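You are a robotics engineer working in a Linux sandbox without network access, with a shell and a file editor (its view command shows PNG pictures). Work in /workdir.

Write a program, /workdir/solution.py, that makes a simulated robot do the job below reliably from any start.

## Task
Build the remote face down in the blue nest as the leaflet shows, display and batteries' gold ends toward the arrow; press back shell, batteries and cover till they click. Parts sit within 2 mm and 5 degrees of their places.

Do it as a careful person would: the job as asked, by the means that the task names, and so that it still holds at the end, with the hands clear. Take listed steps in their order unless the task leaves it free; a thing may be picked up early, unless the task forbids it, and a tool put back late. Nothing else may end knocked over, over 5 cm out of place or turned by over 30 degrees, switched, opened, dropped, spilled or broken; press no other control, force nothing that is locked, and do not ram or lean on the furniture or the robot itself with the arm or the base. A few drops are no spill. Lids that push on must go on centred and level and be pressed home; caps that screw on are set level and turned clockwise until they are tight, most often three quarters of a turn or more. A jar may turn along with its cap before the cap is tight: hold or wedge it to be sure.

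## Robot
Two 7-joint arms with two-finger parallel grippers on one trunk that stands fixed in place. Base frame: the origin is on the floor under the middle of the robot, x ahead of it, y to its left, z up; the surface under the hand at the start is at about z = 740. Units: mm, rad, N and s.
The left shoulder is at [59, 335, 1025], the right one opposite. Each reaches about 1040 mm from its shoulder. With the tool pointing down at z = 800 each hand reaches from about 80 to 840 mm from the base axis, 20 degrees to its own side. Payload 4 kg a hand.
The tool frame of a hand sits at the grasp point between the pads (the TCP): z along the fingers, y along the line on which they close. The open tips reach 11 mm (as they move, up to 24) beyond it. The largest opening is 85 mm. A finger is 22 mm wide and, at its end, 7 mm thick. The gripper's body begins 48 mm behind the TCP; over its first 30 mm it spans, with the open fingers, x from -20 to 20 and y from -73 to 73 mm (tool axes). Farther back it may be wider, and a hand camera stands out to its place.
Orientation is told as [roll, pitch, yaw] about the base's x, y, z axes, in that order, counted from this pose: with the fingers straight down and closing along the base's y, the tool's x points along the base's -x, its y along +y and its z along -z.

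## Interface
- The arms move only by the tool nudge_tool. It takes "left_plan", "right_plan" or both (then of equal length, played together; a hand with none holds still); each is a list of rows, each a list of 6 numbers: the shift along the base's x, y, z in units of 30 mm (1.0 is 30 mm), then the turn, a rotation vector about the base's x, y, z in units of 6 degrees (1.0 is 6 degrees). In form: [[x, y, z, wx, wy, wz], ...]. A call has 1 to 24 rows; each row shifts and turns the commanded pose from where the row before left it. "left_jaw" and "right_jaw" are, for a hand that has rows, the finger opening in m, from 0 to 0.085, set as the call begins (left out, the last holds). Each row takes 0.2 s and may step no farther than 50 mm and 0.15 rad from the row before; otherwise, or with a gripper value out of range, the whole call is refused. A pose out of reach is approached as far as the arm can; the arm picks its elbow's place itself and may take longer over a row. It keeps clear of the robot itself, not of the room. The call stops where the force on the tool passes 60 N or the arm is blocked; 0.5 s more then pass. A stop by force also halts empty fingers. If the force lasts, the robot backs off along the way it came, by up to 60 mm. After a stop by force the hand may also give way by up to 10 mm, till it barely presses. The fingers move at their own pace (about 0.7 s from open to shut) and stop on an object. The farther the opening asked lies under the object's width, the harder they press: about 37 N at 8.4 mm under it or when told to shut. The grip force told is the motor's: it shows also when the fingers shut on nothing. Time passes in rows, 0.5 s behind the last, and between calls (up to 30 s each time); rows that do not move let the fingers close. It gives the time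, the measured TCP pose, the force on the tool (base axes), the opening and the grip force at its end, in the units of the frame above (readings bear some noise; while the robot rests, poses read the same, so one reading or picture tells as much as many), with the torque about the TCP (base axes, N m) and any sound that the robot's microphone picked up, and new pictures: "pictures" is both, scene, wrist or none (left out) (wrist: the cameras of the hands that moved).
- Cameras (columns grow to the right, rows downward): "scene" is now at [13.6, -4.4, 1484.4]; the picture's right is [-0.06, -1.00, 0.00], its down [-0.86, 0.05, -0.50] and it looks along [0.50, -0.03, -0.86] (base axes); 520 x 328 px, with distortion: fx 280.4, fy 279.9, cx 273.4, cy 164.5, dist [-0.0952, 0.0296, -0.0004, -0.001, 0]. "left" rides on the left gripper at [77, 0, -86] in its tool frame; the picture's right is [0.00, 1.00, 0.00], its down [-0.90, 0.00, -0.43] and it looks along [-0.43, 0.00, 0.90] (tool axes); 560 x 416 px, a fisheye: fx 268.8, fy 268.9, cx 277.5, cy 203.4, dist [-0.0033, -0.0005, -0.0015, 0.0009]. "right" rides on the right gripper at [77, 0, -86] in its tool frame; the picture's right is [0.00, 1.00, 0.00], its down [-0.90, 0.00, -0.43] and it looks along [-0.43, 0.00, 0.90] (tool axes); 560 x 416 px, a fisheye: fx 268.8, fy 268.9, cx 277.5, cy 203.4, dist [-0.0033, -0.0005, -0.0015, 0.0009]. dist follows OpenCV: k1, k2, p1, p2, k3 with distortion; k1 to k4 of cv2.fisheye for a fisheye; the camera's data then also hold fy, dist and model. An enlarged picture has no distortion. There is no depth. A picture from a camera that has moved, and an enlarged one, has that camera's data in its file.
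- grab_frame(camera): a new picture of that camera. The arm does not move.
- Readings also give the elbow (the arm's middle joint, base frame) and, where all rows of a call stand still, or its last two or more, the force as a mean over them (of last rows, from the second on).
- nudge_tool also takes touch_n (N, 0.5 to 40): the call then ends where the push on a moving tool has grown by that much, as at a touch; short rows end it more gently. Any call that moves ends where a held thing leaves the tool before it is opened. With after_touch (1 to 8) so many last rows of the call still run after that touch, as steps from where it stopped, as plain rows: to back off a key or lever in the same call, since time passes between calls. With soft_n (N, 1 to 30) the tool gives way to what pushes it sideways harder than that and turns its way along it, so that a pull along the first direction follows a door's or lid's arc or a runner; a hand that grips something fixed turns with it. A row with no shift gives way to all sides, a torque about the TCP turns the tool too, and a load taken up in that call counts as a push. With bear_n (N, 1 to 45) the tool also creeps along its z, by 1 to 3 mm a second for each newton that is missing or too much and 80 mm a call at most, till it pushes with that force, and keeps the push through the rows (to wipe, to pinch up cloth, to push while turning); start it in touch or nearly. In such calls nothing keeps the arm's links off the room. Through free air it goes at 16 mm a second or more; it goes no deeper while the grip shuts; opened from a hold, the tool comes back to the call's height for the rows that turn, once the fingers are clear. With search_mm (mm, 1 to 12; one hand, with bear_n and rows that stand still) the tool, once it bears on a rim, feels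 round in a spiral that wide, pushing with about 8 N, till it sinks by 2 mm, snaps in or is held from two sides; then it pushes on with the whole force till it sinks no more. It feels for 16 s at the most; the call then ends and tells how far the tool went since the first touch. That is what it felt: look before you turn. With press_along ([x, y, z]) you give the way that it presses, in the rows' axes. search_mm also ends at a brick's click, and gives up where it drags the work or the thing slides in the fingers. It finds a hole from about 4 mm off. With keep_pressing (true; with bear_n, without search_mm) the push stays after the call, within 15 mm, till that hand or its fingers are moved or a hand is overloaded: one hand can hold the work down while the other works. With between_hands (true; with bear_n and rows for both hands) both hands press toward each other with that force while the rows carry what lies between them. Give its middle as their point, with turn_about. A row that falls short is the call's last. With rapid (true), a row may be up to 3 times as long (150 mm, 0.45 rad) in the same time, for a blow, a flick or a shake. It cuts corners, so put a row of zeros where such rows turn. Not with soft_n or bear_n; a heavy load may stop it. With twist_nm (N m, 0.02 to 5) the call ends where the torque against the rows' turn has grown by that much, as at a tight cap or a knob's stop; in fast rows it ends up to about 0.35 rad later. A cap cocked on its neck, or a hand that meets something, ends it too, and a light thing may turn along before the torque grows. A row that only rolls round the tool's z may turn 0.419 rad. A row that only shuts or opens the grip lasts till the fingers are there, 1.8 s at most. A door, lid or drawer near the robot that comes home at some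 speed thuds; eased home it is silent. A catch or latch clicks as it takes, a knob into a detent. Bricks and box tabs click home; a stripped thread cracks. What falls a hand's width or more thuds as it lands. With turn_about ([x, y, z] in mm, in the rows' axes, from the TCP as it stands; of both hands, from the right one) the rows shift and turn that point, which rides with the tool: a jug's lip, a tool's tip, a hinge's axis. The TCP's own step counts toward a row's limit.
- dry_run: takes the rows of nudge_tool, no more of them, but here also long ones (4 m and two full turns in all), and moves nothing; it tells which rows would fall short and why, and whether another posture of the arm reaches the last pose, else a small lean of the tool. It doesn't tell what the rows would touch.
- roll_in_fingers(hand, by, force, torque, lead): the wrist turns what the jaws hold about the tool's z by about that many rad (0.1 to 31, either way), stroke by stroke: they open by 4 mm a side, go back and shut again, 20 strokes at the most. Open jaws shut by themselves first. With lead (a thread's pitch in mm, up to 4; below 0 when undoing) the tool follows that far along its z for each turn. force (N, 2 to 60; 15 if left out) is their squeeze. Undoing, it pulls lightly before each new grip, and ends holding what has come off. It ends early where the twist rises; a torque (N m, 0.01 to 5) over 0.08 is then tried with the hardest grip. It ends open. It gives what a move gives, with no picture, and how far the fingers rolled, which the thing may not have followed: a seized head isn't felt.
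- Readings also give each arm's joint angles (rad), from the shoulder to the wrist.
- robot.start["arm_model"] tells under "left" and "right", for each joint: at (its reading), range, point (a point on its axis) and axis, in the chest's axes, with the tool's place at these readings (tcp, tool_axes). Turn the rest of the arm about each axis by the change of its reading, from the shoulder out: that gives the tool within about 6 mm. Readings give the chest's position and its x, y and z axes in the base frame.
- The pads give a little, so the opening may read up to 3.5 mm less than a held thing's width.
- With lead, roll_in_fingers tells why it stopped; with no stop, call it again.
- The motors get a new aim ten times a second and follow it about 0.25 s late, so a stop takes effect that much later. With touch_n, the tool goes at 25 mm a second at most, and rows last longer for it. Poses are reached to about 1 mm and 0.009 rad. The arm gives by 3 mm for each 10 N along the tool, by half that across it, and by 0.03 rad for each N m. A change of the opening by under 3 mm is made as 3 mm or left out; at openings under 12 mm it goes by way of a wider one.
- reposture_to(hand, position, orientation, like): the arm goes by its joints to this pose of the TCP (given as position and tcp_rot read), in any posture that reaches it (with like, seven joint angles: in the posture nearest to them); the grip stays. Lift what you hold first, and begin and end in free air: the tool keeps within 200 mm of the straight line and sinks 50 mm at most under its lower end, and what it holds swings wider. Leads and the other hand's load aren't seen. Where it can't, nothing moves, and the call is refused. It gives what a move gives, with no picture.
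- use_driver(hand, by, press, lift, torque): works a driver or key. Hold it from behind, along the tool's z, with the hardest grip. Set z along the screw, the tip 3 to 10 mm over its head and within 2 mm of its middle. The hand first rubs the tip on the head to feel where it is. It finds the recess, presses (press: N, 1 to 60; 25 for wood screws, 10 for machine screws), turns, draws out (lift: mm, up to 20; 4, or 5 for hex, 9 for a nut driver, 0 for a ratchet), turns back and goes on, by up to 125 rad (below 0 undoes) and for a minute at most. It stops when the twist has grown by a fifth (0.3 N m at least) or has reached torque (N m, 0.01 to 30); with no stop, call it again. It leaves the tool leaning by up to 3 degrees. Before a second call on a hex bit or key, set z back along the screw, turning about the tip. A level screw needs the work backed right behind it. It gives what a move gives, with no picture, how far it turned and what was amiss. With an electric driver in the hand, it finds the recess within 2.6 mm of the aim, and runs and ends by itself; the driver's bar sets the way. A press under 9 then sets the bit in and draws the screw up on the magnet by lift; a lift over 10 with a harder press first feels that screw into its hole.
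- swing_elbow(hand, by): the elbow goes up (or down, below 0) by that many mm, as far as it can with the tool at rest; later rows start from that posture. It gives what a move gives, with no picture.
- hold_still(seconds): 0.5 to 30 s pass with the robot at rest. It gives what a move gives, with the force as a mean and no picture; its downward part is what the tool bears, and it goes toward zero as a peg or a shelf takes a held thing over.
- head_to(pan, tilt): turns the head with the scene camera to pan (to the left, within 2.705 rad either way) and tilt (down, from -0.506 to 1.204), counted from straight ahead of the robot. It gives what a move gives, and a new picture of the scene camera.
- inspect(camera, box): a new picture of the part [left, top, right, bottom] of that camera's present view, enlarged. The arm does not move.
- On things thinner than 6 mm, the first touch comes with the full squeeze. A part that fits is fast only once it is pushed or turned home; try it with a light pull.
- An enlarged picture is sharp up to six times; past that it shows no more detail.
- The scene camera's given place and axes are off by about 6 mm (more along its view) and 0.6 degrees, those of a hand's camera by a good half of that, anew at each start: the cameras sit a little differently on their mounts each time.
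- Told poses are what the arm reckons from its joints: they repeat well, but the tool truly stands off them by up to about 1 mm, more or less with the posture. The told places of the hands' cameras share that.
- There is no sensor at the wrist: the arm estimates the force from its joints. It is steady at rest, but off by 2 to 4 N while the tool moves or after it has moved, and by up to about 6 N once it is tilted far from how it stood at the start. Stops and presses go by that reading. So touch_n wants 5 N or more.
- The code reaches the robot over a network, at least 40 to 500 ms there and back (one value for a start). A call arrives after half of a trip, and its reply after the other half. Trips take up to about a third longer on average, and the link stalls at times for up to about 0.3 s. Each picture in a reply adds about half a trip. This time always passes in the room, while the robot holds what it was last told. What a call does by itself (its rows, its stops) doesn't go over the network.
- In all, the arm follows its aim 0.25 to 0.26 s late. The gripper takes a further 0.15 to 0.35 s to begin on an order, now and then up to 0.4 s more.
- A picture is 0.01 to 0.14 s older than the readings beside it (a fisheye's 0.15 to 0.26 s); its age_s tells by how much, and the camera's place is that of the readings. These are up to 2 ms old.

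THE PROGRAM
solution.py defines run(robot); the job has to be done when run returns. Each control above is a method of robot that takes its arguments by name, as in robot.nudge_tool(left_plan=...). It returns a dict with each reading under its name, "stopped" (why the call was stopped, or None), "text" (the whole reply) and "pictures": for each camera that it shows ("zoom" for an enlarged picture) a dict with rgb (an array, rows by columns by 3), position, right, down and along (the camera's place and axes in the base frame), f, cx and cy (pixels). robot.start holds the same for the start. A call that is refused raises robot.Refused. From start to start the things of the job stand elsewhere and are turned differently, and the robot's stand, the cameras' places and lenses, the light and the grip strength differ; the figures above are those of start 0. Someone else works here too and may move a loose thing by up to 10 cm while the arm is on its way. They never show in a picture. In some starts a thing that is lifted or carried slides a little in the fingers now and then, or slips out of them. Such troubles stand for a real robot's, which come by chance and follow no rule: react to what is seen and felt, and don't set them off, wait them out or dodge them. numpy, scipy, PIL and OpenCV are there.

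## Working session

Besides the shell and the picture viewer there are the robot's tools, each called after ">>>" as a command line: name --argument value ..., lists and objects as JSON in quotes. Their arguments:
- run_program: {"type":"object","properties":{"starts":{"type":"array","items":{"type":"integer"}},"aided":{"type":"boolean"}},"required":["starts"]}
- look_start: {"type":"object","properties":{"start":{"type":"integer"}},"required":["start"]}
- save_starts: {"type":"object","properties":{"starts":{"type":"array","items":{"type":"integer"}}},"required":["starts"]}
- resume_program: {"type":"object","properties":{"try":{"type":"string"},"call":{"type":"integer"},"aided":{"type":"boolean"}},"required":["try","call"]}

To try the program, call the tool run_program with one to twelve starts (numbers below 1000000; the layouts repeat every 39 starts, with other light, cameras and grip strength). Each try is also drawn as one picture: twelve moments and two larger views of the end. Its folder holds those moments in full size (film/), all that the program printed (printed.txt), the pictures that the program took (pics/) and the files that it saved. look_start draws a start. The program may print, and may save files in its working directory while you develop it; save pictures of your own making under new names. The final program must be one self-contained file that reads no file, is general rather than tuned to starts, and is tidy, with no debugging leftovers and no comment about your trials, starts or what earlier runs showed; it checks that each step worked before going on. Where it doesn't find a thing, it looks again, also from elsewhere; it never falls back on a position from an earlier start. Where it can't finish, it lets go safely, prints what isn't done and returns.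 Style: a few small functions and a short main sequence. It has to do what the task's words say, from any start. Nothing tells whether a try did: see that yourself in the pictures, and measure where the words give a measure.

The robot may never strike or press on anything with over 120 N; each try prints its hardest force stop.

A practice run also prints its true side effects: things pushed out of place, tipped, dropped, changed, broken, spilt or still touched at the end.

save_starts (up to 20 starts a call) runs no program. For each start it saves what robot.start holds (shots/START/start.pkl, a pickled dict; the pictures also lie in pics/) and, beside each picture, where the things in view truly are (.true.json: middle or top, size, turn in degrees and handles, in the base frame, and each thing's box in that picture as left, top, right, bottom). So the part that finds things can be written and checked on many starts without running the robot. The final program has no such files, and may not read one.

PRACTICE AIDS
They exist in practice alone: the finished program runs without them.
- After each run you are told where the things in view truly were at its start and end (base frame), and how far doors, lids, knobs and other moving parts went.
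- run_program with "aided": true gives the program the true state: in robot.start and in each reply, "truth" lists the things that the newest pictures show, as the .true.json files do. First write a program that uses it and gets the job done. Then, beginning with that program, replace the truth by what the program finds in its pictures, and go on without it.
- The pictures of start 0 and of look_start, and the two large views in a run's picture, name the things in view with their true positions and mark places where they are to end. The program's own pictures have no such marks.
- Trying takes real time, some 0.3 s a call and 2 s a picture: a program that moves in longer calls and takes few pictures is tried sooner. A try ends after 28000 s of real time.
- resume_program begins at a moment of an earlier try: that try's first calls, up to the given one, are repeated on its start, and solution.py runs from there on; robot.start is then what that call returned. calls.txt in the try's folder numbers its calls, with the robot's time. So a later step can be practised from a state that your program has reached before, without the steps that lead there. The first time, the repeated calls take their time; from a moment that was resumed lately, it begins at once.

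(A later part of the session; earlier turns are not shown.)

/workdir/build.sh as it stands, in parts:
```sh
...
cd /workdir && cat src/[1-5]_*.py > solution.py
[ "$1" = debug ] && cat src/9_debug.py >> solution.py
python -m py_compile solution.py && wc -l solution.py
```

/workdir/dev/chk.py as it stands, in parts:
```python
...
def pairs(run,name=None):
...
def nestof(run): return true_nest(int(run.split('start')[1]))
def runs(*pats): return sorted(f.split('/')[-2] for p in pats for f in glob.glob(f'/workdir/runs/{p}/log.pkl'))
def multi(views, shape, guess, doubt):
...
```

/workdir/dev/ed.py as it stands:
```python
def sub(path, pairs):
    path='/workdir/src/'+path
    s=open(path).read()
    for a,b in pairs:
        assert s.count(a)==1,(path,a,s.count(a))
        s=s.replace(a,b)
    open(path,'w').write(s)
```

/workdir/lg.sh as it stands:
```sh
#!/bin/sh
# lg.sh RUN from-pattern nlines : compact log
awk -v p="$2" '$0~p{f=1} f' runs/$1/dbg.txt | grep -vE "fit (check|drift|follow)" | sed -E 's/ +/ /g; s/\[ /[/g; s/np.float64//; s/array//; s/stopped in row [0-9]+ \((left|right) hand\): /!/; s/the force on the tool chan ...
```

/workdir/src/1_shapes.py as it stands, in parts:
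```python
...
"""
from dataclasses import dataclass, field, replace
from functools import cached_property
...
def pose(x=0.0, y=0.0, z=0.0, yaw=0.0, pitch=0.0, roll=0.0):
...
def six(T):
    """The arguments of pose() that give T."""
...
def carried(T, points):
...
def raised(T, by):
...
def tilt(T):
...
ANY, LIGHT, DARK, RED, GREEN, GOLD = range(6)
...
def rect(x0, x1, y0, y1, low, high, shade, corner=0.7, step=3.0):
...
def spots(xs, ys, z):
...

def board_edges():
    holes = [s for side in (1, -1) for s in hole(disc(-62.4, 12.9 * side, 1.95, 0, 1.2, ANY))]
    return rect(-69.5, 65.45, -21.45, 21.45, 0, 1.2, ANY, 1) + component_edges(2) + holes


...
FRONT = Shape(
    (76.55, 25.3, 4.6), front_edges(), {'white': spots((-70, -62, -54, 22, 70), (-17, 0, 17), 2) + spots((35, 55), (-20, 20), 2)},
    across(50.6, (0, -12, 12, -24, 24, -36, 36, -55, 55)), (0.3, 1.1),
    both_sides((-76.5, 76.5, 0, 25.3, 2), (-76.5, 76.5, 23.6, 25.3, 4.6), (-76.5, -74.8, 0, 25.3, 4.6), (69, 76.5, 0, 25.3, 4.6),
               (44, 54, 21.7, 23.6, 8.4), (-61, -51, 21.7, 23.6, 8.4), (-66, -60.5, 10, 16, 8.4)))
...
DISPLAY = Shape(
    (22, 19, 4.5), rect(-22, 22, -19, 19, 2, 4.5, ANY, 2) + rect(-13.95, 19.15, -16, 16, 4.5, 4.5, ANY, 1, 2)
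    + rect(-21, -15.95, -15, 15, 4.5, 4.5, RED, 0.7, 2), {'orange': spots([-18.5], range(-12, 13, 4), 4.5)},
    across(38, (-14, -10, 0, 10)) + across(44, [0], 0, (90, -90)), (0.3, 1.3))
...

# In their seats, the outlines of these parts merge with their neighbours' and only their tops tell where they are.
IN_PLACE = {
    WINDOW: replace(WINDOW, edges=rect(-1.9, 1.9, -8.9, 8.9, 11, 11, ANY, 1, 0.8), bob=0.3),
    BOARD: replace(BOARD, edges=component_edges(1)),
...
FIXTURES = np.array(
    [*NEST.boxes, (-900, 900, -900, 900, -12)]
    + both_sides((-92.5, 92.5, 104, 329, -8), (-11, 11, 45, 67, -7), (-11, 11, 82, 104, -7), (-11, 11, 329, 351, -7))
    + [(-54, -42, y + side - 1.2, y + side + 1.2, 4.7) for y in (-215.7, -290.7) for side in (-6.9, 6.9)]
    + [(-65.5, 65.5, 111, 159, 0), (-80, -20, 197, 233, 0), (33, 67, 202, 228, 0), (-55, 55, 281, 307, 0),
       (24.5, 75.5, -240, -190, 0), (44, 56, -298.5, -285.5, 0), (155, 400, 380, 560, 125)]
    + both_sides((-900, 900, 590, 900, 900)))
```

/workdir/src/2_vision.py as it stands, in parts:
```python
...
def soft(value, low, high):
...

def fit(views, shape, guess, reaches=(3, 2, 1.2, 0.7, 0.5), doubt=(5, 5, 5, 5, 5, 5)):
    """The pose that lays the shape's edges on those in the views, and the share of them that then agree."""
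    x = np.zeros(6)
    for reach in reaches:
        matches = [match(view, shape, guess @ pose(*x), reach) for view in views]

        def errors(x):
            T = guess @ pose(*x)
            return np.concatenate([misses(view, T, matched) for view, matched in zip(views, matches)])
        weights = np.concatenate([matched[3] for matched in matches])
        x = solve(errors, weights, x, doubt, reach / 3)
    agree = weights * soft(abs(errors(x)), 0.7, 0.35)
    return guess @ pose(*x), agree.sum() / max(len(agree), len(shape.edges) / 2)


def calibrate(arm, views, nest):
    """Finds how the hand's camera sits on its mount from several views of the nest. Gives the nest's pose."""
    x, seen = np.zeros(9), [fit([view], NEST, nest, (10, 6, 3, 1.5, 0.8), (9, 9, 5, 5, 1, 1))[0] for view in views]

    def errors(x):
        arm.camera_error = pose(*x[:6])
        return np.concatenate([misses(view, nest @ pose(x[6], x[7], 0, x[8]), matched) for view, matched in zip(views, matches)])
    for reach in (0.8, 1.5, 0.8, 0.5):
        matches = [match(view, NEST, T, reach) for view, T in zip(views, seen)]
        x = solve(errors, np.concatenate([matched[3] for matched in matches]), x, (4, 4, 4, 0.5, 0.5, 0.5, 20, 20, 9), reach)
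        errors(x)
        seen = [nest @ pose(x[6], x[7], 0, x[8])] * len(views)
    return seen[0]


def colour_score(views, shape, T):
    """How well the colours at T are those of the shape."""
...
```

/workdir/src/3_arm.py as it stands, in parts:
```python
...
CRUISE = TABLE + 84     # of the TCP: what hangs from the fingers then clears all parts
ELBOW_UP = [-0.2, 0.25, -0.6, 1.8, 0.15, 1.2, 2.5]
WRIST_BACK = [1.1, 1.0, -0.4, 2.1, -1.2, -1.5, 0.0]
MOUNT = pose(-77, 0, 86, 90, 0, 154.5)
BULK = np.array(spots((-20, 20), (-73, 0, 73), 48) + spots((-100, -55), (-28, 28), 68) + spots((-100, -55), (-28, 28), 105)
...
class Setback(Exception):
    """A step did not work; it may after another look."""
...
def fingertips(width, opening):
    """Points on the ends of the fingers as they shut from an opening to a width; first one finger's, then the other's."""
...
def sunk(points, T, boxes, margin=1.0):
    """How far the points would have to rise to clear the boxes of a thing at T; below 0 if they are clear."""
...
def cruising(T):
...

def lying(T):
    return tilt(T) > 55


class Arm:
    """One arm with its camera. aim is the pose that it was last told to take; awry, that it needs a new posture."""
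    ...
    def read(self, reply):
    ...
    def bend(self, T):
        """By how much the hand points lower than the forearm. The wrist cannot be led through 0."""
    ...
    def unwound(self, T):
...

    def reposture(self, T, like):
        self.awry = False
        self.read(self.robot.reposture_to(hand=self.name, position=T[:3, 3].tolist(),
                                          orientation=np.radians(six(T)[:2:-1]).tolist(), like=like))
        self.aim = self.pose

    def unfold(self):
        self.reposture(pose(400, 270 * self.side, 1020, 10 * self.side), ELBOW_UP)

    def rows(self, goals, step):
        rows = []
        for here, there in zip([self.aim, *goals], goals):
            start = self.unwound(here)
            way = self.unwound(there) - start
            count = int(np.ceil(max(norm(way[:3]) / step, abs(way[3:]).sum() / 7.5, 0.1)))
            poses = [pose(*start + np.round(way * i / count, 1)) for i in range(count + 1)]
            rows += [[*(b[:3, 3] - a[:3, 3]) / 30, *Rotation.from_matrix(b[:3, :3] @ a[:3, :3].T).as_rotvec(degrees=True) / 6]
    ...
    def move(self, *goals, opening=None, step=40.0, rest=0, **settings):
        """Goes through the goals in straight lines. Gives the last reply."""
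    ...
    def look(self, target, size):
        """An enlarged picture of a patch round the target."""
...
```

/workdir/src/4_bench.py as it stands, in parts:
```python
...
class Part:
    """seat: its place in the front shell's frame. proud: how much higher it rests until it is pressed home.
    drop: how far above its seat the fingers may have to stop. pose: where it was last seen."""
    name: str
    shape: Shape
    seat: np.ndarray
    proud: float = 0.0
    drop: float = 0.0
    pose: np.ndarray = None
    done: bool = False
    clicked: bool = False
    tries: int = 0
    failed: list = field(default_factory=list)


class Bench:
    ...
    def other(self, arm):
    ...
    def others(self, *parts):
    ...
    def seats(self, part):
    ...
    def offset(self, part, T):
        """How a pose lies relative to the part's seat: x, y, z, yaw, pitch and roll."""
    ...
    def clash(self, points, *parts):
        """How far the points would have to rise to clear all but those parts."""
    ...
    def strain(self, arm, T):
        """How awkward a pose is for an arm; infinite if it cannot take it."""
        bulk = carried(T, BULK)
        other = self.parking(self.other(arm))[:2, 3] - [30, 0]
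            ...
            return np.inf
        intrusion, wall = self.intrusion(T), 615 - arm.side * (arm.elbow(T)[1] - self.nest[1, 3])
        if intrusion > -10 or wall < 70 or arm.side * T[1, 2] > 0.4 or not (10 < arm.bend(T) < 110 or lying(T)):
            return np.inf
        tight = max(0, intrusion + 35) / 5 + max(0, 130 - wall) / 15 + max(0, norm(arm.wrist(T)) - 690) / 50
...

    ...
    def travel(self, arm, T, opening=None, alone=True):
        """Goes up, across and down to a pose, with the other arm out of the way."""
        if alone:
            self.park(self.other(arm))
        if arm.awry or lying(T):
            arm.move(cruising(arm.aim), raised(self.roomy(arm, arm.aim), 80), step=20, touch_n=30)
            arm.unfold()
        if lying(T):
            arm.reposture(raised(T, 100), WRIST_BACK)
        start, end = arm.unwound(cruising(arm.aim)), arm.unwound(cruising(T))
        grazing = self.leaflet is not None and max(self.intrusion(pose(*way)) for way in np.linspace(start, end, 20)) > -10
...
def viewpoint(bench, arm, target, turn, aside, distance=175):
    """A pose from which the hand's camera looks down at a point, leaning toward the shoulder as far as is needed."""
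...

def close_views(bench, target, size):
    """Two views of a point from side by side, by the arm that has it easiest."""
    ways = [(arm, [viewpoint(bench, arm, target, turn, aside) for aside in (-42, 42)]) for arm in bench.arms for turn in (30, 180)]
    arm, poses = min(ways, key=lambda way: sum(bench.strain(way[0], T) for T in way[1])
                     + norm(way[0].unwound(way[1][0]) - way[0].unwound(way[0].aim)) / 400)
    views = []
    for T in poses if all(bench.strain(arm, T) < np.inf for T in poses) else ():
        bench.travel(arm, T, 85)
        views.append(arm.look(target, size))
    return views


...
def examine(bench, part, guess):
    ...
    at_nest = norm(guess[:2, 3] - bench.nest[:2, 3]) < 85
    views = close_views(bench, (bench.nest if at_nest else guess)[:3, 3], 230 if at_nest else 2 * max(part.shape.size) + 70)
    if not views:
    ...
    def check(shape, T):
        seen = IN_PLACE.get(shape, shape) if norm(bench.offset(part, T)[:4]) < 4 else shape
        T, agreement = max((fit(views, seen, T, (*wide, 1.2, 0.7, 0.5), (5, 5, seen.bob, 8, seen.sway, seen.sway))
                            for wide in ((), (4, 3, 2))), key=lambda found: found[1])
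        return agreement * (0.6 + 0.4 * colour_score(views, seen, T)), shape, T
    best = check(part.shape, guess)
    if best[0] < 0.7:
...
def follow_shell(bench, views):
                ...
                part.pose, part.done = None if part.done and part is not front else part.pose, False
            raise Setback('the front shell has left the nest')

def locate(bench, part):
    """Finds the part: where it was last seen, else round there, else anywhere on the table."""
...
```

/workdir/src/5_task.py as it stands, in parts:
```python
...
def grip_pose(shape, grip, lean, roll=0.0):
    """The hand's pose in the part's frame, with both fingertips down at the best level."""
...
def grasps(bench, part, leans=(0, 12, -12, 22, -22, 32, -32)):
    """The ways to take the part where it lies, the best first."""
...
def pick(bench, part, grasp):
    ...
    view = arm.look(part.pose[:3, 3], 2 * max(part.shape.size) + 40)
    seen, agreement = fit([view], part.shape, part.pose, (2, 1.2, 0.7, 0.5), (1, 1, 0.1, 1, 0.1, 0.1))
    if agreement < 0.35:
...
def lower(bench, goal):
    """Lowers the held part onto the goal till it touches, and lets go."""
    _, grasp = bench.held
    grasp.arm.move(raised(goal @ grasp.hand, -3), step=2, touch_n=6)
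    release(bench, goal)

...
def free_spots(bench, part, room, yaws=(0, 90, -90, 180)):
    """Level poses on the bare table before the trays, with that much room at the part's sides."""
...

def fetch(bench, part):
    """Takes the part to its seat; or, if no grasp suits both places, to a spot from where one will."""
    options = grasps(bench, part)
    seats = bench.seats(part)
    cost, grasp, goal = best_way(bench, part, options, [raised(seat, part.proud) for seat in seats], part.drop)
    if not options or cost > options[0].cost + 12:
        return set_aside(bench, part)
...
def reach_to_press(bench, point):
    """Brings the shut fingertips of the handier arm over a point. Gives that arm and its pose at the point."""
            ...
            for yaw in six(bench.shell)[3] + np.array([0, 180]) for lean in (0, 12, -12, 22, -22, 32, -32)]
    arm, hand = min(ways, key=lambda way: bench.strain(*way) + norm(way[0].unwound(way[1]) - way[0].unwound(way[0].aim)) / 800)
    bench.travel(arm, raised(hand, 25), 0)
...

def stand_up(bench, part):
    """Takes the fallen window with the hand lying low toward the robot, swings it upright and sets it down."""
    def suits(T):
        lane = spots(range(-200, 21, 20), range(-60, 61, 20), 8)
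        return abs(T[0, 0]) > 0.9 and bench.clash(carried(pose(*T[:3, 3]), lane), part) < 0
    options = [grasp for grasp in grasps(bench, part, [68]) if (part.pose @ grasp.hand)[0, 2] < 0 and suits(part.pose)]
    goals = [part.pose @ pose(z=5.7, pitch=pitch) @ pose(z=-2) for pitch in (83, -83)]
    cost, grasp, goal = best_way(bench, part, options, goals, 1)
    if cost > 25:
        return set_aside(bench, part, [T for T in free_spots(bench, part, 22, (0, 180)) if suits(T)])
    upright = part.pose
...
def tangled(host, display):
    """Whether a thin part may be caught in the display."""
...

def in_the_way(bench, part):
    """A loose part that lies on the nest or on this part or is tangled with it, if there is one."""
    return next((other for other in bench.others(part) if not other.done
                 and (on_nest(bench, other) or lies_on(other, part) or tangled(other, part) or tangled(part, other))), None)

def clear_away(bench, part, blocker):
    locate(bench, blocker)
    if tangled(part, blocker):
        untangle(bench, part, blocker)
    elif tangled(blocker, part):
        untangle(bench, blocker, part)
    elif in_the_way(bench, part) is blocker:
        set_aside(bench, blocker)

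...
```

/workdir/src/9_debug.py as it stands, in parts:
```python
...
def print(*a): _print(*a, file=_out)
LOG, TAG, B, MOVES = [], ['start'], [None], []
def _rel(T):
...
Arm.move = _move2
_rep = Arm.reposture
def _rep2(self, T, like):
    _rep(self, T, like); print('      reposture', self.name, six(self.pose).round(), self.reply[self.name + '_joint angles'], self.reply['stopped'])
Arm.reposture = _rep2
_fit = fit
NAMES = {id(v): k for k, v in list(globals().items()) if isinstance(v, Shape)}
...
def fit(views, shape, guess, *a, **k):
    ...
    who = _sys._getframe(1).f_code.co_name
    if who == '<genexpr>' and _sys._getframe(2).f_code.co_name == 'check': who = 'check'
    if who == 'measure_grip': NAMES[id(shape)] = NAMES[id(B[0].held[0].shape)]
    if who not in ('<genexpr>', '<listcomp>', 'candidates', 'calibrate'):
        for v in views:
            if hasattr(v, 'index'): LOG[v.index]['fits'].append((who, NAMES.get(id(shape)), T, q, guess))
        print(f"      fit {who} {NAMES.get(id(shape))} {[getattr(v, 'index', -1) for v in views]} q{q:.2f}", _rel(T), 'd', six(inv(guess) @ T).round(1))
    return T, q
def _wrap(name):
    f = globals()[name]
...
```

```bash
cd /workdir && cat > /tmp/d.py <<'EOF'
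exec(open('/workdir/dev/chk.py').read())
D3=replace(DISPLAY,edges=rect(-22,22,-19,19,2,4.5,DARK,2,1.5)+rect(-21,-15.95,-15,15,4.5,4.5,RED,.7,2))
D4=replace(DISPLAY,edges=rect(-22,22,-19,19,4.5,4.5,DARK,2,1.5)+rect(-21,-15.95,-15,15,4.5,4.5,RED,.7,2))
for run in runs('036*','037*'):
    n=nestof(run)
    for i,W,F in pairs(run,'DISPLAY'):
        g=F[0][4]; o=[]; t=time.time()
        if norm((inv(n)@g)[:2,3]-[45,0])>6: continue
        g=n@pose(45.5,0,.7)
        for sh in (D3,D4):
            T,q=multi(W,sh,g,(5,5,5,8,10,10)); o+=[six(inv(n)@T).round(1),round(q,2)]
        print(run[-7:],i,round(max(f[3] for f in F[:2]),2),*o)
EOF
python /tmp/d.py | sed -E 's/ +/ /g'; ./lg.sh 037_start25 "pick display" 24 150;  ./lg.sh 037_start22 "locate display" 34 150 | tail -22
```

```text
_start1 35 0.89 [45.1 0.2 0.5 0.3 -0.9 -0.8] 0.86 [45.1 0.2 0.2 0.1 -1. 1.2] 0.85
start25 33 0.88 [45.3 -0.1 -0.3 0.5 -1.8 -0.2] 0.9 [45.4 -0.1 -0.4 0.5 -1.9 -0.5] 0.71
start26 29 0.87 [45.4 0.5 0.2 -0.6 0.4 -1.2] 0.76 [45.3 0.5 -0.2 -0.7 0.4 1.4] 0.76
_start3 30 0.88 [45.2 -0.7 0.3 0.2 -0.7 -1.3] 0.83 [45.3 -0.7 0.1 0.1 -1.1 1. ] 0.8
start30 30 0.85 [45.8 -0.4 0.7 0.3 -1.1 -2.8] 0.79 [45.7 -0.5 0.1 0.2 -1. 1.2] 0.75
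_start2 30 0.92 [46.3 0.7 -0.6 -0.2 -1.6 -0.6] 0.99 [46.4 0.6 -0.8 -0.3 -1.9 -0.3] 0.81
start22 36 0.96 [46.3 -0.5 0.9 0.9 -0.5 -1.6] 0.92 [46.2 -0.4 0.8 0.9 -1.6 -1.5] 0.77
start25 40 0.85 [47.7 1.4 3.9 -3.2 -3.6 5.7] 0.83 [47.7 1.5 4. -2.9 -4.7 4.8] 0.76
start25 48 0.95 [45.7 -0.8 -0.1 0. -2.3 -0.1] 0.98 [45.5 -0.8 -0.6 0.1 -5.5 -0.6] 0.69
_start3 33 0.88 [45.5 -0.6 0.2 -0.2 -0.4 -2. ] 0.82 [45.5 -0.7 -0.1 -0.3 -0.9 0.9] 0.8
_start5 35 0.74 [45.1 -1.5 -0.6 -0.8 -0.5 -1.6] 0.64 [45.5 -1.6 -0.7 -0.8 0.1 1.1] 0.71
_start5 38 0.74 [44.9 0.4 0.8 0.4 -0.5 4.9] 0.81 [45. 0.4 0.1 0.3 -1. -0.1] 0.77
_start5 41 0.74 [44.8 0.9 1. 0.4 -0.6 5.5] 0.81 [44.9 0.8 0. 0.2 -0.3 -0.1] 0.73
_start5 48 0.66 [45.6 3. 1. 0.9 -0.7 4.3] 0.73 [45.3 3. 0.6 0.5 -4. 3.5] 0.67
_start9 33 0.95 [46.4 0.8 0. 0.4 -2.3 -0.3] 0.95 [46.6 0.7 -0.4 0.3 -2.8 -0.3] 0.8
pick display ('left', ([-12.3, 0. , 24.4, 180. , 12. , 0. ]), 38, (0.6))
 fit pick DISPLAY [37] q0.90 [47.9 215.1 -0.2 0.1 0.3 0. ] d [0. 0.1 0. -0. 0. -0. ]
 mv l t265 [35.5 214.6 23.1 -179.7 11.8 0. ] miss [-0.3 -0.4 -0.4] F [-0.7, -0.2, 0.6] w 44.4 0.0 
 mv l t267 [35.5 214.7 23.4 -179.7 11.8 -0.1] miss F [-0.7, -0.3, 0.7] w 37.9 21.2 
insert 
 fit measure_grip DISPLAY [38] q0.90 [46.4 -0.5 26.4 -0.1 0.4 -0. ] d [-0.1 -0.1 0.2 0.2 0.5 -0.1]
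 fit measure_grip DISPLAY [38] q0.91 [46.5 -0.6 26.8 -0.1 0. -0.3] d [0.1 -0.1 0.5 0.3 0.1 -0.3]
 fit measure_grip DISPLAY [39] q0.89 [45.6 0.5 11.5 -0.1 0.4 -0.1] d [0.2 -0. 0.1 0. 0. -0.1]
 fit measure_grip DISPLAY [39] q0.90 [45.8 0.5 11.8 -0.1 -0.1 -0.3] d [0.3 -0. 0.5 0. -0.4 -0.3]
 mv l t278 [33.2 0.7 28.5 -179.7 12.7 -0.2] miss [0.4 0.4 7.7] F [0.1, -0.9, 4.5] w 37.9 20.6 !touch
 mv l t280 [32.7 2.6 27.2 180. 12.6 -0.5] miss F [0.6, 2.3, 3.2] w 43.3 1.0 
 mv l t282 [32.1 -0.3 42.3 180. 12.6 -0.3] miss [-0.8 -1.9 -0.6] F [0.3, 0.7, 0.8] w 43.3 0.2 
locate display 
 => display DISPLAY [48.1 1.6 2.4 -3.2 -2.3 1.6] off [2.6 1.4 1.7 -3.3 -2.3 1.6]
set_aside display 
 pick display ('left', ([0. , -1.9, 24.3, 90. , 12. , -0. ]), 44, (5.5))
 fit pick DISPLAY [42] q0.99 [47.8 1.9 2.4 -2.8 -2.3 1.6] d [-0.3 0.3 0. 0.4 -0. 0. ]
 mv l t299 [46.5 -0.1 25.8 86.9 10.7 -2.3] miss [-0.3 0.5 -0.2] F [0.4, -0.4, 1.4] w 50.0 0.3 
 mv l t302 [46.3 -0.2 26.6 86.9 10.7 -2.3] miss F [-1.0, -0.1, 6.7] w 44.4 21.7 
 mv l t310 [-256.5 92.1 13.1 90.7 12.3 -0.1] miss [-0.9 -0.3 3.8] F [2.9, -0.6, 0.8] w 44.4 21.7 !touch
 mv l t312 [-255.3 91.9 13.1 90.7 12.3 -0.1] miss F [2.2, -0.7, -0.6] w 49.6 0.0 
locate display 
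 => display DISPLAY [-256.2 92.9 -12.2 0.6 0.7 -0.4] 
pick display ('left', ([-12.3, 0. , 24.4, 0. , -12. , -0. ]), 38, (0.7))
 fit pick DISPLAY [33] q0.88 [-218.7 -111.4 -11.9 0.1 0.9 -1.2] d [0.2 -0. 0. -0.2 -0. 0. ]
 mv l t254 [-232.3 -110.6 11.2 0.1 0.9 -1.2] miss [-0. 0.3 0.2] F [1.5, -1.3, 1.1] w 44.3 0.1 
 mv l t256 [-232.4 -111.4 11.7 0.1 0.8 -1.2] miss F [1.4, -1.5, -0.1] w 38.0 18.0 
insert 
 fit measure_grip DISPLAY [34] q0.95 [45.9 -0. 26. -0.5 -1.5 0.4] d [0.4 -0.2 0.2 -0.5 -1.5 0.4]
 fit measure_grip DISPLAY [34] q0.95 [45.4 -0. 26.7 -0.2 -1.2 1.2] d [-0.1 -0.3 0.9 -0.2 -1.2 1.2]
 fit measure_grip DISPLAY [35] q0.97 [44.8 0.4 10.9 0.3 0.1 0.2] d [-0.1 0.1 0.1 -0. -0.1 0.2]
 fit measure_grip DISPLAY [35] q0.98 [44.3 0.4 11.5 0.5 0.5 0.8] d [-0.6 0.2 0.7 0.2 0.2 0.8]
 mv l t266 [32.7 0.4 26.9 0.7 1.3 -0.9] miss [0.6 -0.5 5.9] F [-0.2, -2.3, 4.0] w 38.0 18.5 !touch
 mv l t268 [31.7 1.1 26.8 0.7 1.3 -0.8] miss F [0.3, -2.5, 4.0] w 43.3 0.3 
locate display 
 => display DISPLAY [45.5 -0.7 1.3 1. -0.3 -2.1] off [0.1 -0.9 0.6 1. -0.3 -2.1]
locate keypad 
 => keypad KEYPAD [42.9 141.7 0.4 -84.6 -0.4 -0. ] 
pick keypad ('left', ([-0., 0., 23., 0., 0., 0.]), 42.5, (-0.3))
 fit pick KEYPAD [40] q0.98 [43.3 141.5 0.4 -84.5 -0.3 -0. ] d [0.3 0.3 -0. 0. 0. -0. ]
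 mv l t294 [43.3 141.2 22. -84.6 -0.6 0.1] miss [0. -0.4 -0.7] F [2.0, -2.4, 1.6] w 49.1 0.1 
 mv l t296 [43.4 141.2 22.7 -84.6 -0.2 0.1] miss F [1.7, -1.7, 1.7] w 41.6 7.9 
insert 
 fit measure_grip KEYPAD [41] q0.97 [-12.4 -0.5 25. -0.4 0.5 0.4] d [0.5 -0.4 0. -0.6 0.4 0.5]
 fit measure_grip KEYPAD [41] q0.99 [-12.5 -0.4 25.2 -0.3 0.6 1.5] d [0.3 -0.3 0.2 -0.4 0.5 1.7]
 fit measure_grip KEYPAD [42] q0.95 [-12.8 0.4 9.8 -0.1 -0.2 0.1] d [0.1 -0.1 -0. -0.3 -0.2 0.2]
```

```bash
cd /workdir && python - <<'EOF'
exec(open('dev/ed.py').read())
sub('1_shapes.py',[
('''def board_edges():''','''def display_edges(frame, foil):
    return (rect(-22, 22, -19, 19, 2, 4.5, frame, 2) + rect(-13.95, 19.15, -16, 16, 4.5, 4.5, foil, 1, 2)
            + rect(-21, -15.95, -15, 15, 4.5, 4.5, RED, 0.7, 2))


def board_edges():'''),
('''    (22, 19, 4.5), rect(-22, 22, -19, 19, 2, 4.5, ANY, 2) + rect(-13.95, 19.15, -16, 16, 4.5, 4.5, ANY, 1, 2)
    + rect(-21, -15.95, -15, 15, 4.5, 4.5, RED, 0.7, 2), {''','''    (22, 19, 4.5), display_edges(ANY, ANY), {'''),
('''# In their seats, the outlines of these parts merge with their neighbours' and only their tops tell where they are.
IN_PLACE = {
''','''# In their seats these parts look different, as their outlines run close to their neighbours'.
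IN_PLACE = {
    DISPLAY: replace(DISPLAY, edges=display_edges(DARK, LIGHT), bob=2, sway=3),
'''),
("(-900, 900, 590, 900, 900)","(-900, 900, 612, 900, 900)"),
])
sub('2_vision.py',[
('''def calibrate(''','''def best_fit(views, shape, guess, doubt):
    """The best of several fits round the guess, since a single one may catch on a neighbouring edge."""
    fits = [fit(views, shape, guess @ pose(x, y), (1.2, 0.7, 0.5), doubt) for x, y in product((0, 1.3, -1.3), repeat=2)]
    fits.append(fit(views, shape, guess, (4, 3, 2, 1.2, 0.7, 0.5), doubt))
    best, _ = max(fits, key=lambda found: found[1])
    return fit(views, shape, guess @ pose(*six(inv(guess) @ best) * [1, 1, 0, 1, 0, 0]), (0.7, 0.5), doubt, best)


def calibrate(''')][:0]+[
('''def calibrate(''','''def best_fit(views, shape, guess, doubt):
    """The best of several fits round the guess, since a single one may catch on a neighbouring edge."""
    fits = [fit(views, shape, guess, (1.2, 0.7, 0.5), doubt, shift) for shift in product((0, 1.3, -1.3), repeat=2)]
    return max(fits + [fit(views, shape, guess, (4, 3, 2, 1.2, 0.7, 0.5), doubt)], key=lambda found: found[1])


def calibrate('''),
('''def fit(views, shape, guess, reaches=(3, 2, 1.2, 0.7, 0.5), doubt=(5, 5, 5, 5, 5, 5)):''','''def fit(views, shape, guess, reaches, doubt, shift=(0, 0)):'''),
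('''    x = np.zeros(6)
    for reach in reaches:''','''    x = np.r_[shift, 0, 0, 0, 0]
    for reach in reaches:'''),
])
sub('3_arm.py',[
('''    def reposture(self, T, like):
        self.awry = False
        self.read(self.robot.reposture_to(hand=self.name, position=T[:3, 3].tolist(),
                                          orientation=np.radians(six(T)[:2:-1]).tolist(), like=like))
        self.aim = self.pose

    def unfold(self):
        self.reposture(pose(400, 270 * self.side, 1020, 10 * self.side), ELBOW_UP)
''','''    def unfold(self):
        """Takes a ready posture with the elbow up, from whatever posture the arm is in."""
        self.awry = False
        for x, y, z, yaw in ((400, 270, 1020, 0.17), (430, 150, 1100, 1.6), (450, 300, 1150, 3.0), (330, 330, 1100, 0.5)):
            with suppress(self.robot.Refused):
                self.read(self.robot.reposture_to(hand=self.name, position=[x, y * self.side, z], orientation=[0, 0, yaw * self.side],
                                                  like=[-0.2, 0.25, -0.6, 1.8, 0.15, 1.2, 2.7 - yaw]))
                break
        self.aim = self.pose
'''),
("""ELBOW_UP = [-0.2, 0.25, -0.6, 1.8, 0.15, 1.2, 2.5]
WRIST_BACK = [1.1, 1.0, -0.4, 2.1, -1.2, -1.5, 0.0]
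""",""),
("""def lying(T):
    return tilt(T) > 55


""",""),
])
sub('1_shapes.py',[("from dataclasses import","from contextlib import suppress\nfrom dataclasses import")])
sub('4_bench.py',[
("""        if intrusion > -10 or wall < 70 or arm.side * T[1, 2] > 0.4 or not (10 < arm.bend(T) < 110 or lying(T)):
""","""        if intrusion > -10 or wall < 70 or not (10 < arm.bend(T) < 110 or arm.side * T[1, 2] > 0.85):
"""),
("""        if arm.awry or lying(T):
            arm.move(cruising(arm.aim), raised(self.roomy(arm, arm.aim), 80), step=20, touch_n=30)
            arm.unfold()
        if lying(T):
            arm.reposture(raised(T, 100), WRIST_BACK)
""","""        if arm.awry:
            clear = self.roomy(arm, arm.aim)
            arm.move(cruising(arm.aim), raised(clear, max(0, CRUISE + 80 - clear[2, 3])), step=20, touch_n=30)
            arm.unfold()
"""),
('''def close_views(bench, target, size):
    """Two views of a point from side by side, by the arm that has it easiest."""
    ways = [(arm, [viewpoint(bench, arm, target, turn, aside) for aside in (-42, 42)]) for arm in bench.arms for turn in (30, 180)]
    arm, poses = min(ways, key=lambda way: sum(bench.strain(way[0], T) for T in way[1])
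                     + norm(way[0].unwound(way[1][0]) - way[0].unwound(way[0].aim)) / 400)
    views = []
    for T in poses if all(bench.strain(arm, T) < np.inf for T in poses) else ():
        bench.travel(arm, T, 85)
        views.append(arm.look(target, size))
    return views
''','''def close_views(bench, part, target, size):
    """Two views of a point from side by side: by the arm that has it easiest, but not as the part was last looked at."""
    ways = []
    for arm, turn, middle in product(bench.arms, (30, 105, 180, 255), (0, 45, -45)):
        poses = [viewpoint(bench, arm, target, turn, middle + aside) for aside in (-42, 42)]
        cost = sum(bench.strain(arm, T) for T in poses) + arm.distance(poses[0]) / 400 + abs(middle) / 45
        ways.append((cost + 2 * (norm(poses[0] - part.viewpoint) < 10), arm, poses))
    cost, arm, poses = min(ways, key=lambda way: way[0])
    part.viewpoint, views = poses[0], []
    for T in poses if cost < np.inf else ():
        bench.travel(arm, T, 85)
        views.append(arm.look(target, size))
    return views
'''),
("views = close_views(bench, (bench.nest","views = close_views(bench, part, (bench.nest"),
("""    tries: int = 0
""","""    tries: int = 0
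    viewpoint: np.ndarray = 0
"""),
("""        T, agreement = max((fit(views, seen, T, (*wide, 1.2, 0.7, 0.5), (5, 5, seen.bob, 8, seen.sway, seen.sway))
                            for wide in ((), (4, 3, 2))), key=lambda found: found[1])
        return agreement * (0.6 + 0.4 * colour_score(views, seen, T)), shape, T
""","""        T, agreement = best_fit(views, seen, T, (5, 5, seen.bob, 8, seen.sway, seen.sway))
        buried = soft(sunk(carried(T, shape.underside), bench.nest, FIXTURES, -2), 2, 4)
        return agreement * (0.6 + 0.4 * colour_score(views, seen, T)) * (1 - 0.4 * buried), shape, T
"""),
("""            raise Setback('the front shell has left the nest')""","""            bench.shell = bench.nest
            raise Setback('the front shell has left the nest')"""),
])
sub('3_arm.py',[('''    def unfold(self):''','''    def distance(self, T):
        return norm(self.unwound(T) - self.unwound(self.aim))

    def unfold(self):''')])
sub('5_task.py',[
("fit([view], part.shape, part.pose, (2, 1.2, 0.7, 0.5), (1, 1, 0.1, 1, 0.1, 0.1))","best_fit([view], part.shape, part.pose, (1, 1, 0.1, 1, 0.1, 0.1))"),
('''    """Lowers the held part onto the goal till it touches, and lets go."""
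    _, grasp = bench.held
    grasp.arm.move(raised(goal @ grasp.hand, -3), step=2, touch_n=6)
''','''    """Lowers the held part onto the goal and lets go. If the fingers land first, they are eased off before they open."""
    _, grasp = bench.held
    arm, hand = grasp.arm, goal @ grasp.hand
    arm.move(raised(hand, -3), step=2, touch_n=6)
    if arm.pose[2, 3] > hand[2, 3] + 2:
        arm.move(raised(hand, arm.pose[2, 3] - hand[2, 3] + 1))
'''),
('''def fetch(bench, part):
    """Takes the part to its seat; or, if no grasp suits both places, to a spot from where one will."""
    options = grasps(bench, part)
''','''def fetch(bench, part):
    """Takes the part to its seat; or, if no grasp suits both places, to a spot from where one will."""
    options = grasps(bench, part)
    if norm(bench.offset(part, part.pose)[:3]) < 5 and not any(grasp.cost < 8 for grasp in options):
        return coax(bench, part)
'''),
("norm(way[0].unwound(way[1]) - way[0].unwound(way[0].aim)) / 800","way[0].distance(way[1]) / 800"),
('''def stand_up(bench, part):
    """Takes the fallen window with the hand lying low toward the robot, swings it upright and sets it down."""
    def suits(T):
        lane = spots(range(-200, 21, 20), range(-60, 61, 20), 8)
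        return abs(T[0, 0]) > 0.9 and bench.clash(carried(pose(*T[:3, 3]), lane), part) < 0
    options = [grasp for grasp in grasps(bench, part, [68]) if (part.pose @ grasp.hand)[0, 2] < 0 and suits(part.pose)]
''','''def coax(bench, part):
    """Slides a part that lies nearly in its seat the rest of the way, under the fingertips."""
    arm, hand = reach_to_press(bench, carried(part.pose, [0, 0, part.shape.size[2]]))
    arm.move(raised(hand, -8), step=2, touch_n=7)
    x, y, _, yaw, _, _ = bench.offset(part, part.pose)
    pressing = raised(arm.aim, -2.5)
    centre = pose(*pressing[:3, 3])
    arm.move(pressing, pose(-x, -y) @ centre @ pose(yaw=-yaw) @ inv(centre) @ pressing, step=0.7, rest=2)
    arm.move(raised(arm.aim, 20), step=4)
    part.pose = min(bench.seats(part), key=lambda seat: norm(seat - part.pose))


def stand_up(bench, part):
    """Takes the fallen window with the hand lying low on its side, swings it upright and sets it down."""
    def roomy(arm, hand):
        lane = [(32, y, z) for y in range(-70, 71, 20) for z in range(40, 161, 20)]
        return bench.strain(arm, hand) < 9 and bench.clash(carried(hand, lane), part) < 0

    def suits(T):
        return any(roomy(arm, T @ grip_pose(part.shape, grip, 68)) for arm in bench.arms for grip in part.shape.grips)
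    options = [grasp for grasp in grasps(bench, part, [68]) if roomy(grasp.arm, part.pose @ grasp.hand)]
'''),
("[T for T in free_spots(bench, part, 22, (0, 180)) if suits(T)]","[T for T in free_spots(bench, part, 22, (90, -90)) if suits(T)]"),
('''def in_the_way(bench, part):
    """A loose part that lies on the nest or on this part or is tangled with it, if there is one."""
    return next((other for other in bench.others(part) if not other.done
''','''def rides(part, shell):
    return shell.shape is FRONT and norm(six(inv(shell.pose @ part.seat) @ part.pose)[:4]) < 3


def in_the_way(bench, part):
    """A loose part that lies on the nest or on this part or is tangled with it, if there is one."""
    return next((other for other in bench.others(part) if not other.done and not rides(other, part)
'''),
('''    locate(bench, blocker)
    if tangled(part, blocker):''','''    locate(bench, blocker)
    if in_the_way(bench, part) is not blocker:
        return
    if tangled(part, blocker):'''),
('''    elif in_the_way(bench, part) is blocker:
''','''    else:
'''),
])
sub('9_debug.py',[("""_rep = Arm.reposture
def _rep2(self, T, like):
    _rep(self, T, like); print('      reposture', self.name, six(self.pose).round(), self.reply[self.name + '_joint angles'], self.reply['stopped'])
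Arm.reposture = _rep2""","""_rep = Arm.unfold
def _rep2(self):
    _rep(self); print('      unfold', self.name, six(self.pose).round(), self.reply[self.name + '_joint angles'], self.reply['stopped'])
Arm.unfold = _rep2"""),
("""    if who == '<genexpr>' and _sys._getframe(2).f_code.co_name == 'check': who = 'check'
""",""),
("""    if who not in ('<genexpr>', '<listcomp>', 'candidates', 'calibrate'):
        for v in views:
            if hasattr(v, 'index'): LOG[v.index]['fits'].append((who, NAMES.get(id(shape)), T, q, guess))
        print(f"      fit {who} {NAMES.get(id(shape))} {[getattr(v, 'index', -1) for v in views]} q{q:.2f}", _rel(T), 'd', six(inv(guess) @ T).round(1))
    return T, q
""","""    if who not in ('<genexpr>', '<listcomp>', 'candidates', 'calibrate', 'best_fit'): _note(who, views, shape, guess, T, q)
    return T, q
def _note(who, views, shape, guess, T, q):
    for v in views:
        if hasattr(v, 'index'): LOG[v.index]['fits'].append((who, NAMES.get(id(shape)), T, q, guess))
    print(f"      fit {who} {NAMES.get(id(shape))} {[getattr(v, 'index', -1) for v in views]} q{q:.2f}", _rel(T), 'd', six(inv(guess) @ T).round(1))
_best_fit = best_fit
def best_fit(views, shape, guess, *a):
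    T, q = _best_fit(views, shape, guess, *a)
    _note(_sys._getframe(1).f_code.co_name, views, shape, guess, T, q)
    return T, q
"""),
])
EOF
./build.sh debug; cat > dev/sum.sh <<'EOF'
#!/bin/sh
# sum.sh RUNPREFIX : setbacks and unusual steps per start
for d in /workdir/runs/$1_start*; do
  echo "== ${d##*/}: $(grep -E '^(The remote|Not in|Traceback)' $d/dbg.txt | cut -c1-50) | $(tail -n1 $d/dbg.txt | cut -d' ' -f1-6) | minq $(grep -oE 'fit (pick|measure_grip) [A-Z_]+ \[[0-9]+\] q[0-9.]+' $d/dbg.txt | awk '{print $5, $2, $3}' | sort | head -1)"
  grep -E "^ *(Setback|Giving|set_aside|coax|stand_up|untangle|survey|press|pick)" $d/dbg.txt | sed -E "s/^ +//; s/\('(l|r)[a-z]+'.*, \(?(np.float64\()?(-?[0-9.]+)\)*$/\1\3/; s/stopped in row [0-9]+ \((left|right) hand\): /!/; s/; the commanded.*//; s/the (left|right) arm did not get through: /\1 /; s/^pick ([a-z]+).* ([lr][-0-9.]+)$/\1:\2/; s/^(press|set_aside|coax|stand_up|untangle) ([a-z]+).*/\1(\2)/; s/Setback: (.*)/<\1>/; s/ +$//" | tail -n +2 | tr '\n' ' ' | cut -c1-${2:-700}; echo
done
EOF
chmod +x dev/sum.sh; dev/sum.sh 037 400
```

```text
1409 solution.py
== 037_start2: The remote is built. | cpu 32 MB 429 pictures 89 | minq q0.41 measure_grip COVER
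front:l-0.1 display:l0.1 keypad:l-0.1 infrared:r0.2 circuit:l0.0 back:r0.0 press(back) first:r0.2 press(first) second:r0.3 press(second) battery:r-0.3 press(battery) 

== 037_start22: The remote is built. | cpu 39 MB 425 pictures 98 | minq q0.60 measure_grip WINDOW
set_aside(front) front:l10.1 front:l0.5 set_aside(display) display:l0.1 display:l0.5 keypad:l-0.3 infrared:l2.0 circuit:l-0.2 back:l0.1 press(back) first:r0.6 press(first) second:r0.4 press(second) set_aside(battery) battery:r5.2 battery:l0.1 press(battery) 

== 037_start25: Not in place: infrared window, circuit board, back | cpu 34 MB 431 pictures 63 | minq q0.89 measure_grip DISPLAY
front:l-0.2 <left !the held thing left the tool> set_aside(front) front:l9.4 front:l-0.1 display:l0.6 set_aside(display) display:l5.5 display:l0.7 keypad:l-0.0 stand_up(infrared) set_aside(infrared) infrared:r0.7 stand_up(infrared) infrared:r15.7 <it found no way there; nothing moved> set_aside(infrared) <it found no way there; nothing moved> set_aside(infrared) <it found no way there; nothing mov

== 037_start3: The remote is built. | cpu 33 MB 429 pictures 92 | minq q0.26 measure_grip BACK
front:l-0.3 <left !the held thing left the tool> front:l2.3 display:l0.0 keypad:l-0.2 infrared:l0.6 circuit:l-0.3 back:l0.1 press(back) first:r0.3 press(first) second:r0.4 press(second) battery:r-0.0 press(battery) 

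== 037_start5: Not in place: front shell, display, keypad, infrar | cpu 27 MB 429 pictures 53 | minq q0.60 pick DISPLAY
set_aside(keypad) keypad:r-0.1 front:l10.4 display:l1.8 display:r71.8 <the grip on the display missed> display:r31.3 <the grip on the display missed> display:r11.7 <the grip on the display missed> <the front shell has left the nest> untangle(front) set_aside(front) front:r-0.1 Giving up: the display is wedged in the front shell 

== 037_start9: Not in place: keypad, infrared window, circuit boa | cpu 180 MB 805 pictures 290 | minq q0.10 pick KEYPAD
front:l2.4 set_aside(display) display:l0.1 display:l1.4 keypad:l-0.4 <the keypad has moved> survey survey <the keypad was not found> survey survey <the keypad was not found> survey survey <the keypad was not found> survey survey <the keypad was not found> survey survey <the keypad was not found> survey survey <the keypad was not found> survey survey <the keypad was not found> survey survey <the ke
```

>>> run_program --starts '[25,5,9,4,6,10,12]'

```text
start 25: the program ran to its end; ended at 776 s after 333 calls; force stops 0; side effects: none; picture: runs/038_start25/film.png
truly, at the start (base frame, mm): front shell middle [593.0, 290.0, 753.0], turned 121.0 degrees; rubber keypad middle [497.0, 50.0, 743.0], turned -108.0 degrees; display middle [725.0, 225.0, 754.0], turned -90.0 degrees; circuit board middle [772.0, 314.0, 750.0], turned 152.0 degrees; infrared window middle [710.0, -272.0, 746.0], turned -94.0 degrees; back shell middle [485.0, -222.0, 749.0], turned 11.0 degrees; small battery middle [627.0, -206.0, 757.0], turned -90.0 degrees; small battery middle [627.0, -281.0, 757.0], turned -90.0 degrees; battery cover middle [492.0, -64.0, 743.0], turned -52.0 degrees
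truly, at the end (base frame, mm): front shell middle [675.0, 10.0, 756.0], turned -90.0 degrees; rubber keypad middle [662.0, 11.0, 754.0], turned -90.0 degrees; display middle [721.0, 10.0, 755.0], turned -90.0 degrees; circuit board middle [674.0, 11.0, 763.0], turned -90.0 degrees; infrared window middle [748.0, 10.0, 759.0], turned 90.0 degrees; back shell middle [675.0, 10.0, 765.0], turned -90.0 degrees; small battery middle [629.0, -2.0, 766.0], turned -89.0 degrees; small battery middle [629.0, 22.0, 766.0], turned -91.0 degrees; battery cover middle [630.0, 10.0, 770.0], turned 90.0 degrees
The remote is built.

start 5: the program ran to its end; ended at 701 s after 375 calls; force stops 0; side effects: none; picture: runs/038_start5/film.png
truly, at the start (base frame, mm): front shell middle [631.0, 332.0, 744.0], turned 82.0 degrees; rubber keypad middle [686.0, -88.0, 755.0], turned -143.0 degrees; display middle [725.0, 125.0, 754.0], turned -90.0 degrees; circuit board middle [625.0, 150.0, 757.0], turned -121.0 degrees; infrared window middle [699.0, -357.0, 749.0], turned -94.0 degrees; back shell middle [489.0, -69.0, 749.0], turned 24.0 degrees; small battery middle [627.0, -306.0, 757.0], turned -90.0 degrees; small battery middle [627.0, -381.0, 757.0], turned -90.0 degrees; battery cover middle [706.0, -278.0, 752.0], turned 46.0 degrees
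truly, at the end (base frame, mm): front shell middle [675.0, -90.0, 756.0], turned -90.0 degrees; display middle [721.0, -89.0, 755.0], turned -90.0 degrees; circuit board middle [674.0, -90.0, 763.0], turned -90.0 degrees; infrared window middle [748.0, -89.0, 759.0], turned -90.0 degrees; back shell middle [675.0, -90.0, 765.0], turned -90.0 degrees; small battery middle [629.0, -101.0, 766.0], turned -89.0 degrees; small battery middle [629.0, -77.0, 766.0], turned -89.0 degrees; battery cover middle [630.0, -90.0, 770.0], turned -90.0 degrees
The remote is built.

start 9: the program ran to its end; ended at 634 s after 307 calls; force stops 0; side effects: none; picture: runs/038_start9/film.png
truly, at the start (base frame, mm): front shell middle [655.0, 141.0, 756.0], turned -105.0 degrees; rubber keypad middle [582.0, 422.0, 743.0], turned 83.0 degrees; display middle [650.0, 220.0, 752.0], turned -88.0 degrees; circuit board middle [730.0, 272.0, 750.0], turned -88.0 degrees; infrared window middle [628.0, -250.0, 749.0], turned -121.0 degrees; back shell middle [463.0, -120.0, 751.0], turned 64.0 degrees; small battery middle [577.0, -206.0, 757.0], turned -90.0 degrees; small battery middle [577.0, -281.0, 757.0], turned -90.0 degrees; battery cover middle [717.0, -103.0, 746.0], turned 40.0 degrees
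truly, at the end (base frame, mm): front shell middle [625.0, 11.0, 756.0], turned -90.0 degrees; rubber keypad middle [613.0, 10.0, 754.0], turned -89.0 degrees; display middle [671.0, 11.0, 755.0], turned -90.0 degrees; circuit board middle [624.0, 10.0, 763.0], turned -90.0 degrees; infrared window middle [698.0, 11.0, 759.0], turned 90.0 degrees; back shell middle [625.0, 11.0, 765.0], turned -90.0 degrees; small battery middle [579.0, 23.0, 766.0], turned -89.0 degrees; small battery middle [579.0, -1.0, 766.0], turned -90.0 degrees; battery cover middle [580.0, 10.0, 770.0], turned 90.0 degrees
The remote is built.

start 4: the program ran to its end; ended at 611 s after 309 calls; force stops 0; side effects: none; picture: runs/038_start4/film.png
truly, at the start (base frame, mm): front shell middle [659.0, 171.0, 756.0], turned -108.0 degrees; rubber keypad middle [524.0, 368.0, 746.0], turned 101.0 degrees; display middle [674.0, 275.0, 754.0], turned -97.0 degrees; circuit board middle [640.0, 448.0, 749.0], turned 135.0 degrees; infrared window middle [639.0, -223.0, 749.0], turned -82.0 degrees; back shell middle [529.0, -24.0, 751.0], turned 49.0 degrees; small battery middle [577.0, -156.0, 757.0], turned -90.0 degrees; small battery middle [577.0, -231.0, 757.0], turned -90.0 degrees; battery cover middle [501.0, -231.0, 743.0], turned 7.0 degrees
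truly, at the end (base frame, mm): front shell middle [625.0, 60.0, 756.0], turned -90.0 degrees; rubber keypad middle [612.0, 60.0, 754.0], turned -90.0 degrees; display middle [670.0, 60.0, 755.0], turned -90.0 degrees; circuit board middle [624.0, 60.0, 763.0], turned -90.0 degrees; back shell middle [625.0, 60.0, 765.0], turned -90.0 degrees; small battery middle [579.0, 48.0, 766.0], turned -91.0 degrees; small battery middle [579.0, 72.0, 766.0], turned -89.0 degrees; battery cover middle [580.0, 60.0, 770.0], turned -90.0 degrees
The remote is built.

start 6: the program ran to its end; ended at 671 s after 295 calls; force stops 0; side effects: none; picture: runs/038_start6/film.png
truly, at the start (base frame, mm): front shell middle [667.0, 77.0, 756.0], turned -9.0 degrees; rubber keypad middle [770.0, 420.0, 743.0], turned -71.0 degrees; display middle [726.0, 223.0, 754.0], turned -102.0 degrees; circuit board middle [464.0, 195.0, 746.0], turned -2.0 degrees; infrared window middle [678.0, -255.0, 749.0], turned -73.0 degrees; back shell middle [506.0, -17.0, 749.0], turned 141.0 degrees; small battery middle [627.0, -206.0, 757.0], turned -90.0 degrees; small battery middle [627.0, -281.0, 757.0], turned -90.0 degrees; battery cover middle [686.0, -135.0, 747.0], turned -112.0 degrees
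truly, at the end (base frame, mm): front shell middle [675.0, 10.0, 756.0], turned -90.0 degrees; display middle [721.0, 11.0, 755.0], turned -90.0 degrees; circuit board middle [674.0, 11.0, 763.0], turned -90.0 degrees; infrared window middle [748.0, 10.0, 759.0], turned 90.0 degrees; back shell middle [675.0, 10.0, 765.0], turned -90.0 degrees; small battery middle [629.0, -2.0, 766.0], turned -91.0 degrees; small battery middle [629.0, 22.0, 766.0], turned -91.0 degrees; battery cover middle [630.0, 10.0, 770.0], turned 90.0 degrees
The remote is built.

start 10: the program ran to its end; ended at 694 s after 295 calls; force stops 0; side effects: none; picture: runs/038_start10/film.png
truly, at the start (base frame, mm): front shell middle [741.0, 147.0, 756.0], turned 167.0 degrees; rubber keypad middle [523.0, 0.0, 743.0], turned -172.0 degrees; display middle [725.0, 275.0, 754.0], turned -90.0 degrees; circuit board middle [640.0, 329.0, 758.0], turned 21.0 degrees; infrared window middle [691.0, -213.0, 749.0], turned -99.0 degrees; back shell middle [710.0, -23.0, 754.0], turned 84.0 degrees; small battery middle [627.0, -156.0, 757.0], turned -90.0 degrees; small battery middle [627.0, -231.0, 757.0], turned -90.0 degrees; battery cover middle [697.0, -134.0, 753.0], turned -179.0 degrees
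truly, at the end (base frame, mm): front shell middle [675.0, 61.0, 756.0], turned -90.0 degrees; rubber keypad middle [661.0, 61.0, 754.0], turned -90.0 degrees; display middle [720.0, 60.0, 755.0], turned -90.0 degrees; circuit board middle [673.0, 60.0, 763.0], turned -90.0 degrees; infrared window middle [746.0, 61.0, 759.0], turned -90.0 degrees; back shell middle [675.0, 61.0, 765.0], turned -90.0 degrees; small battery middle [629.0, 49.0, 766.0], turned -92.0 degrees; small battery middle [629.0, 73.0, 766.0], turned -91.0 degrees; battery cover middle [630.0, 61.0, 770.0], turned 89.0 degrees
The remote is built.

start 12: the program ran to its end; ended at 618 s after 317 calls; force stops 0; side effects: none; picture: runs/038_start12/film.png
truly, at the start (base frame, mm): front shell middle [672.0, -119.0, 755.0], turned 25.0 degrees; rubber keypad middle [610.0, 113.0, 751.0], turned -98.0 degrees; display middle [675.0, 275.0, 754.0], turned -90.0 degrees; circuit board middle [573.0, 381.0, 755.0], turned 105.0 degrees; infrared window middle [631.0, -245.0, 749.0], turned -117.0 degrees; back shell middle [491.0, -75.0, 751.0], turned 92.0 degrees; small battery middle [577.0, -156.0, 757.0], turned -90.0 degrees; small battery middle [577.0, -231.0, 757.0], turned -90.0 degrees; battery cover middle [379.0, -200.0, 743.0], turned -86.0 degrees
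truly, at the end (base frame, mm): front shell middle [625.0, 60.0, 756.0], turned -90.0 degrees; rubber keypad middle [612.0, 60.0, 754.0], turned -90.0 degrees; display middle [671.0, 60.0, 755.0], turned -90.0 degrees; circuit board middle [624.0, 60.0, 763.0], turned -90.0 degrees; infrared window middle [698.0, 60.0, 759.0], turned 90.0 degrees; back shell middle [625.0, 60.0, 765.0], turned -90.0 degrees; small battery middle [579.0, 48.0, 766.0], turned -91.0 degrees; small battery middle [579.0, 73.0, 766.0], turned -90.0 degrees; battery cover middle [580.0, 60.0, 770.0], turned 90.0 degrees
The remote is built.
```

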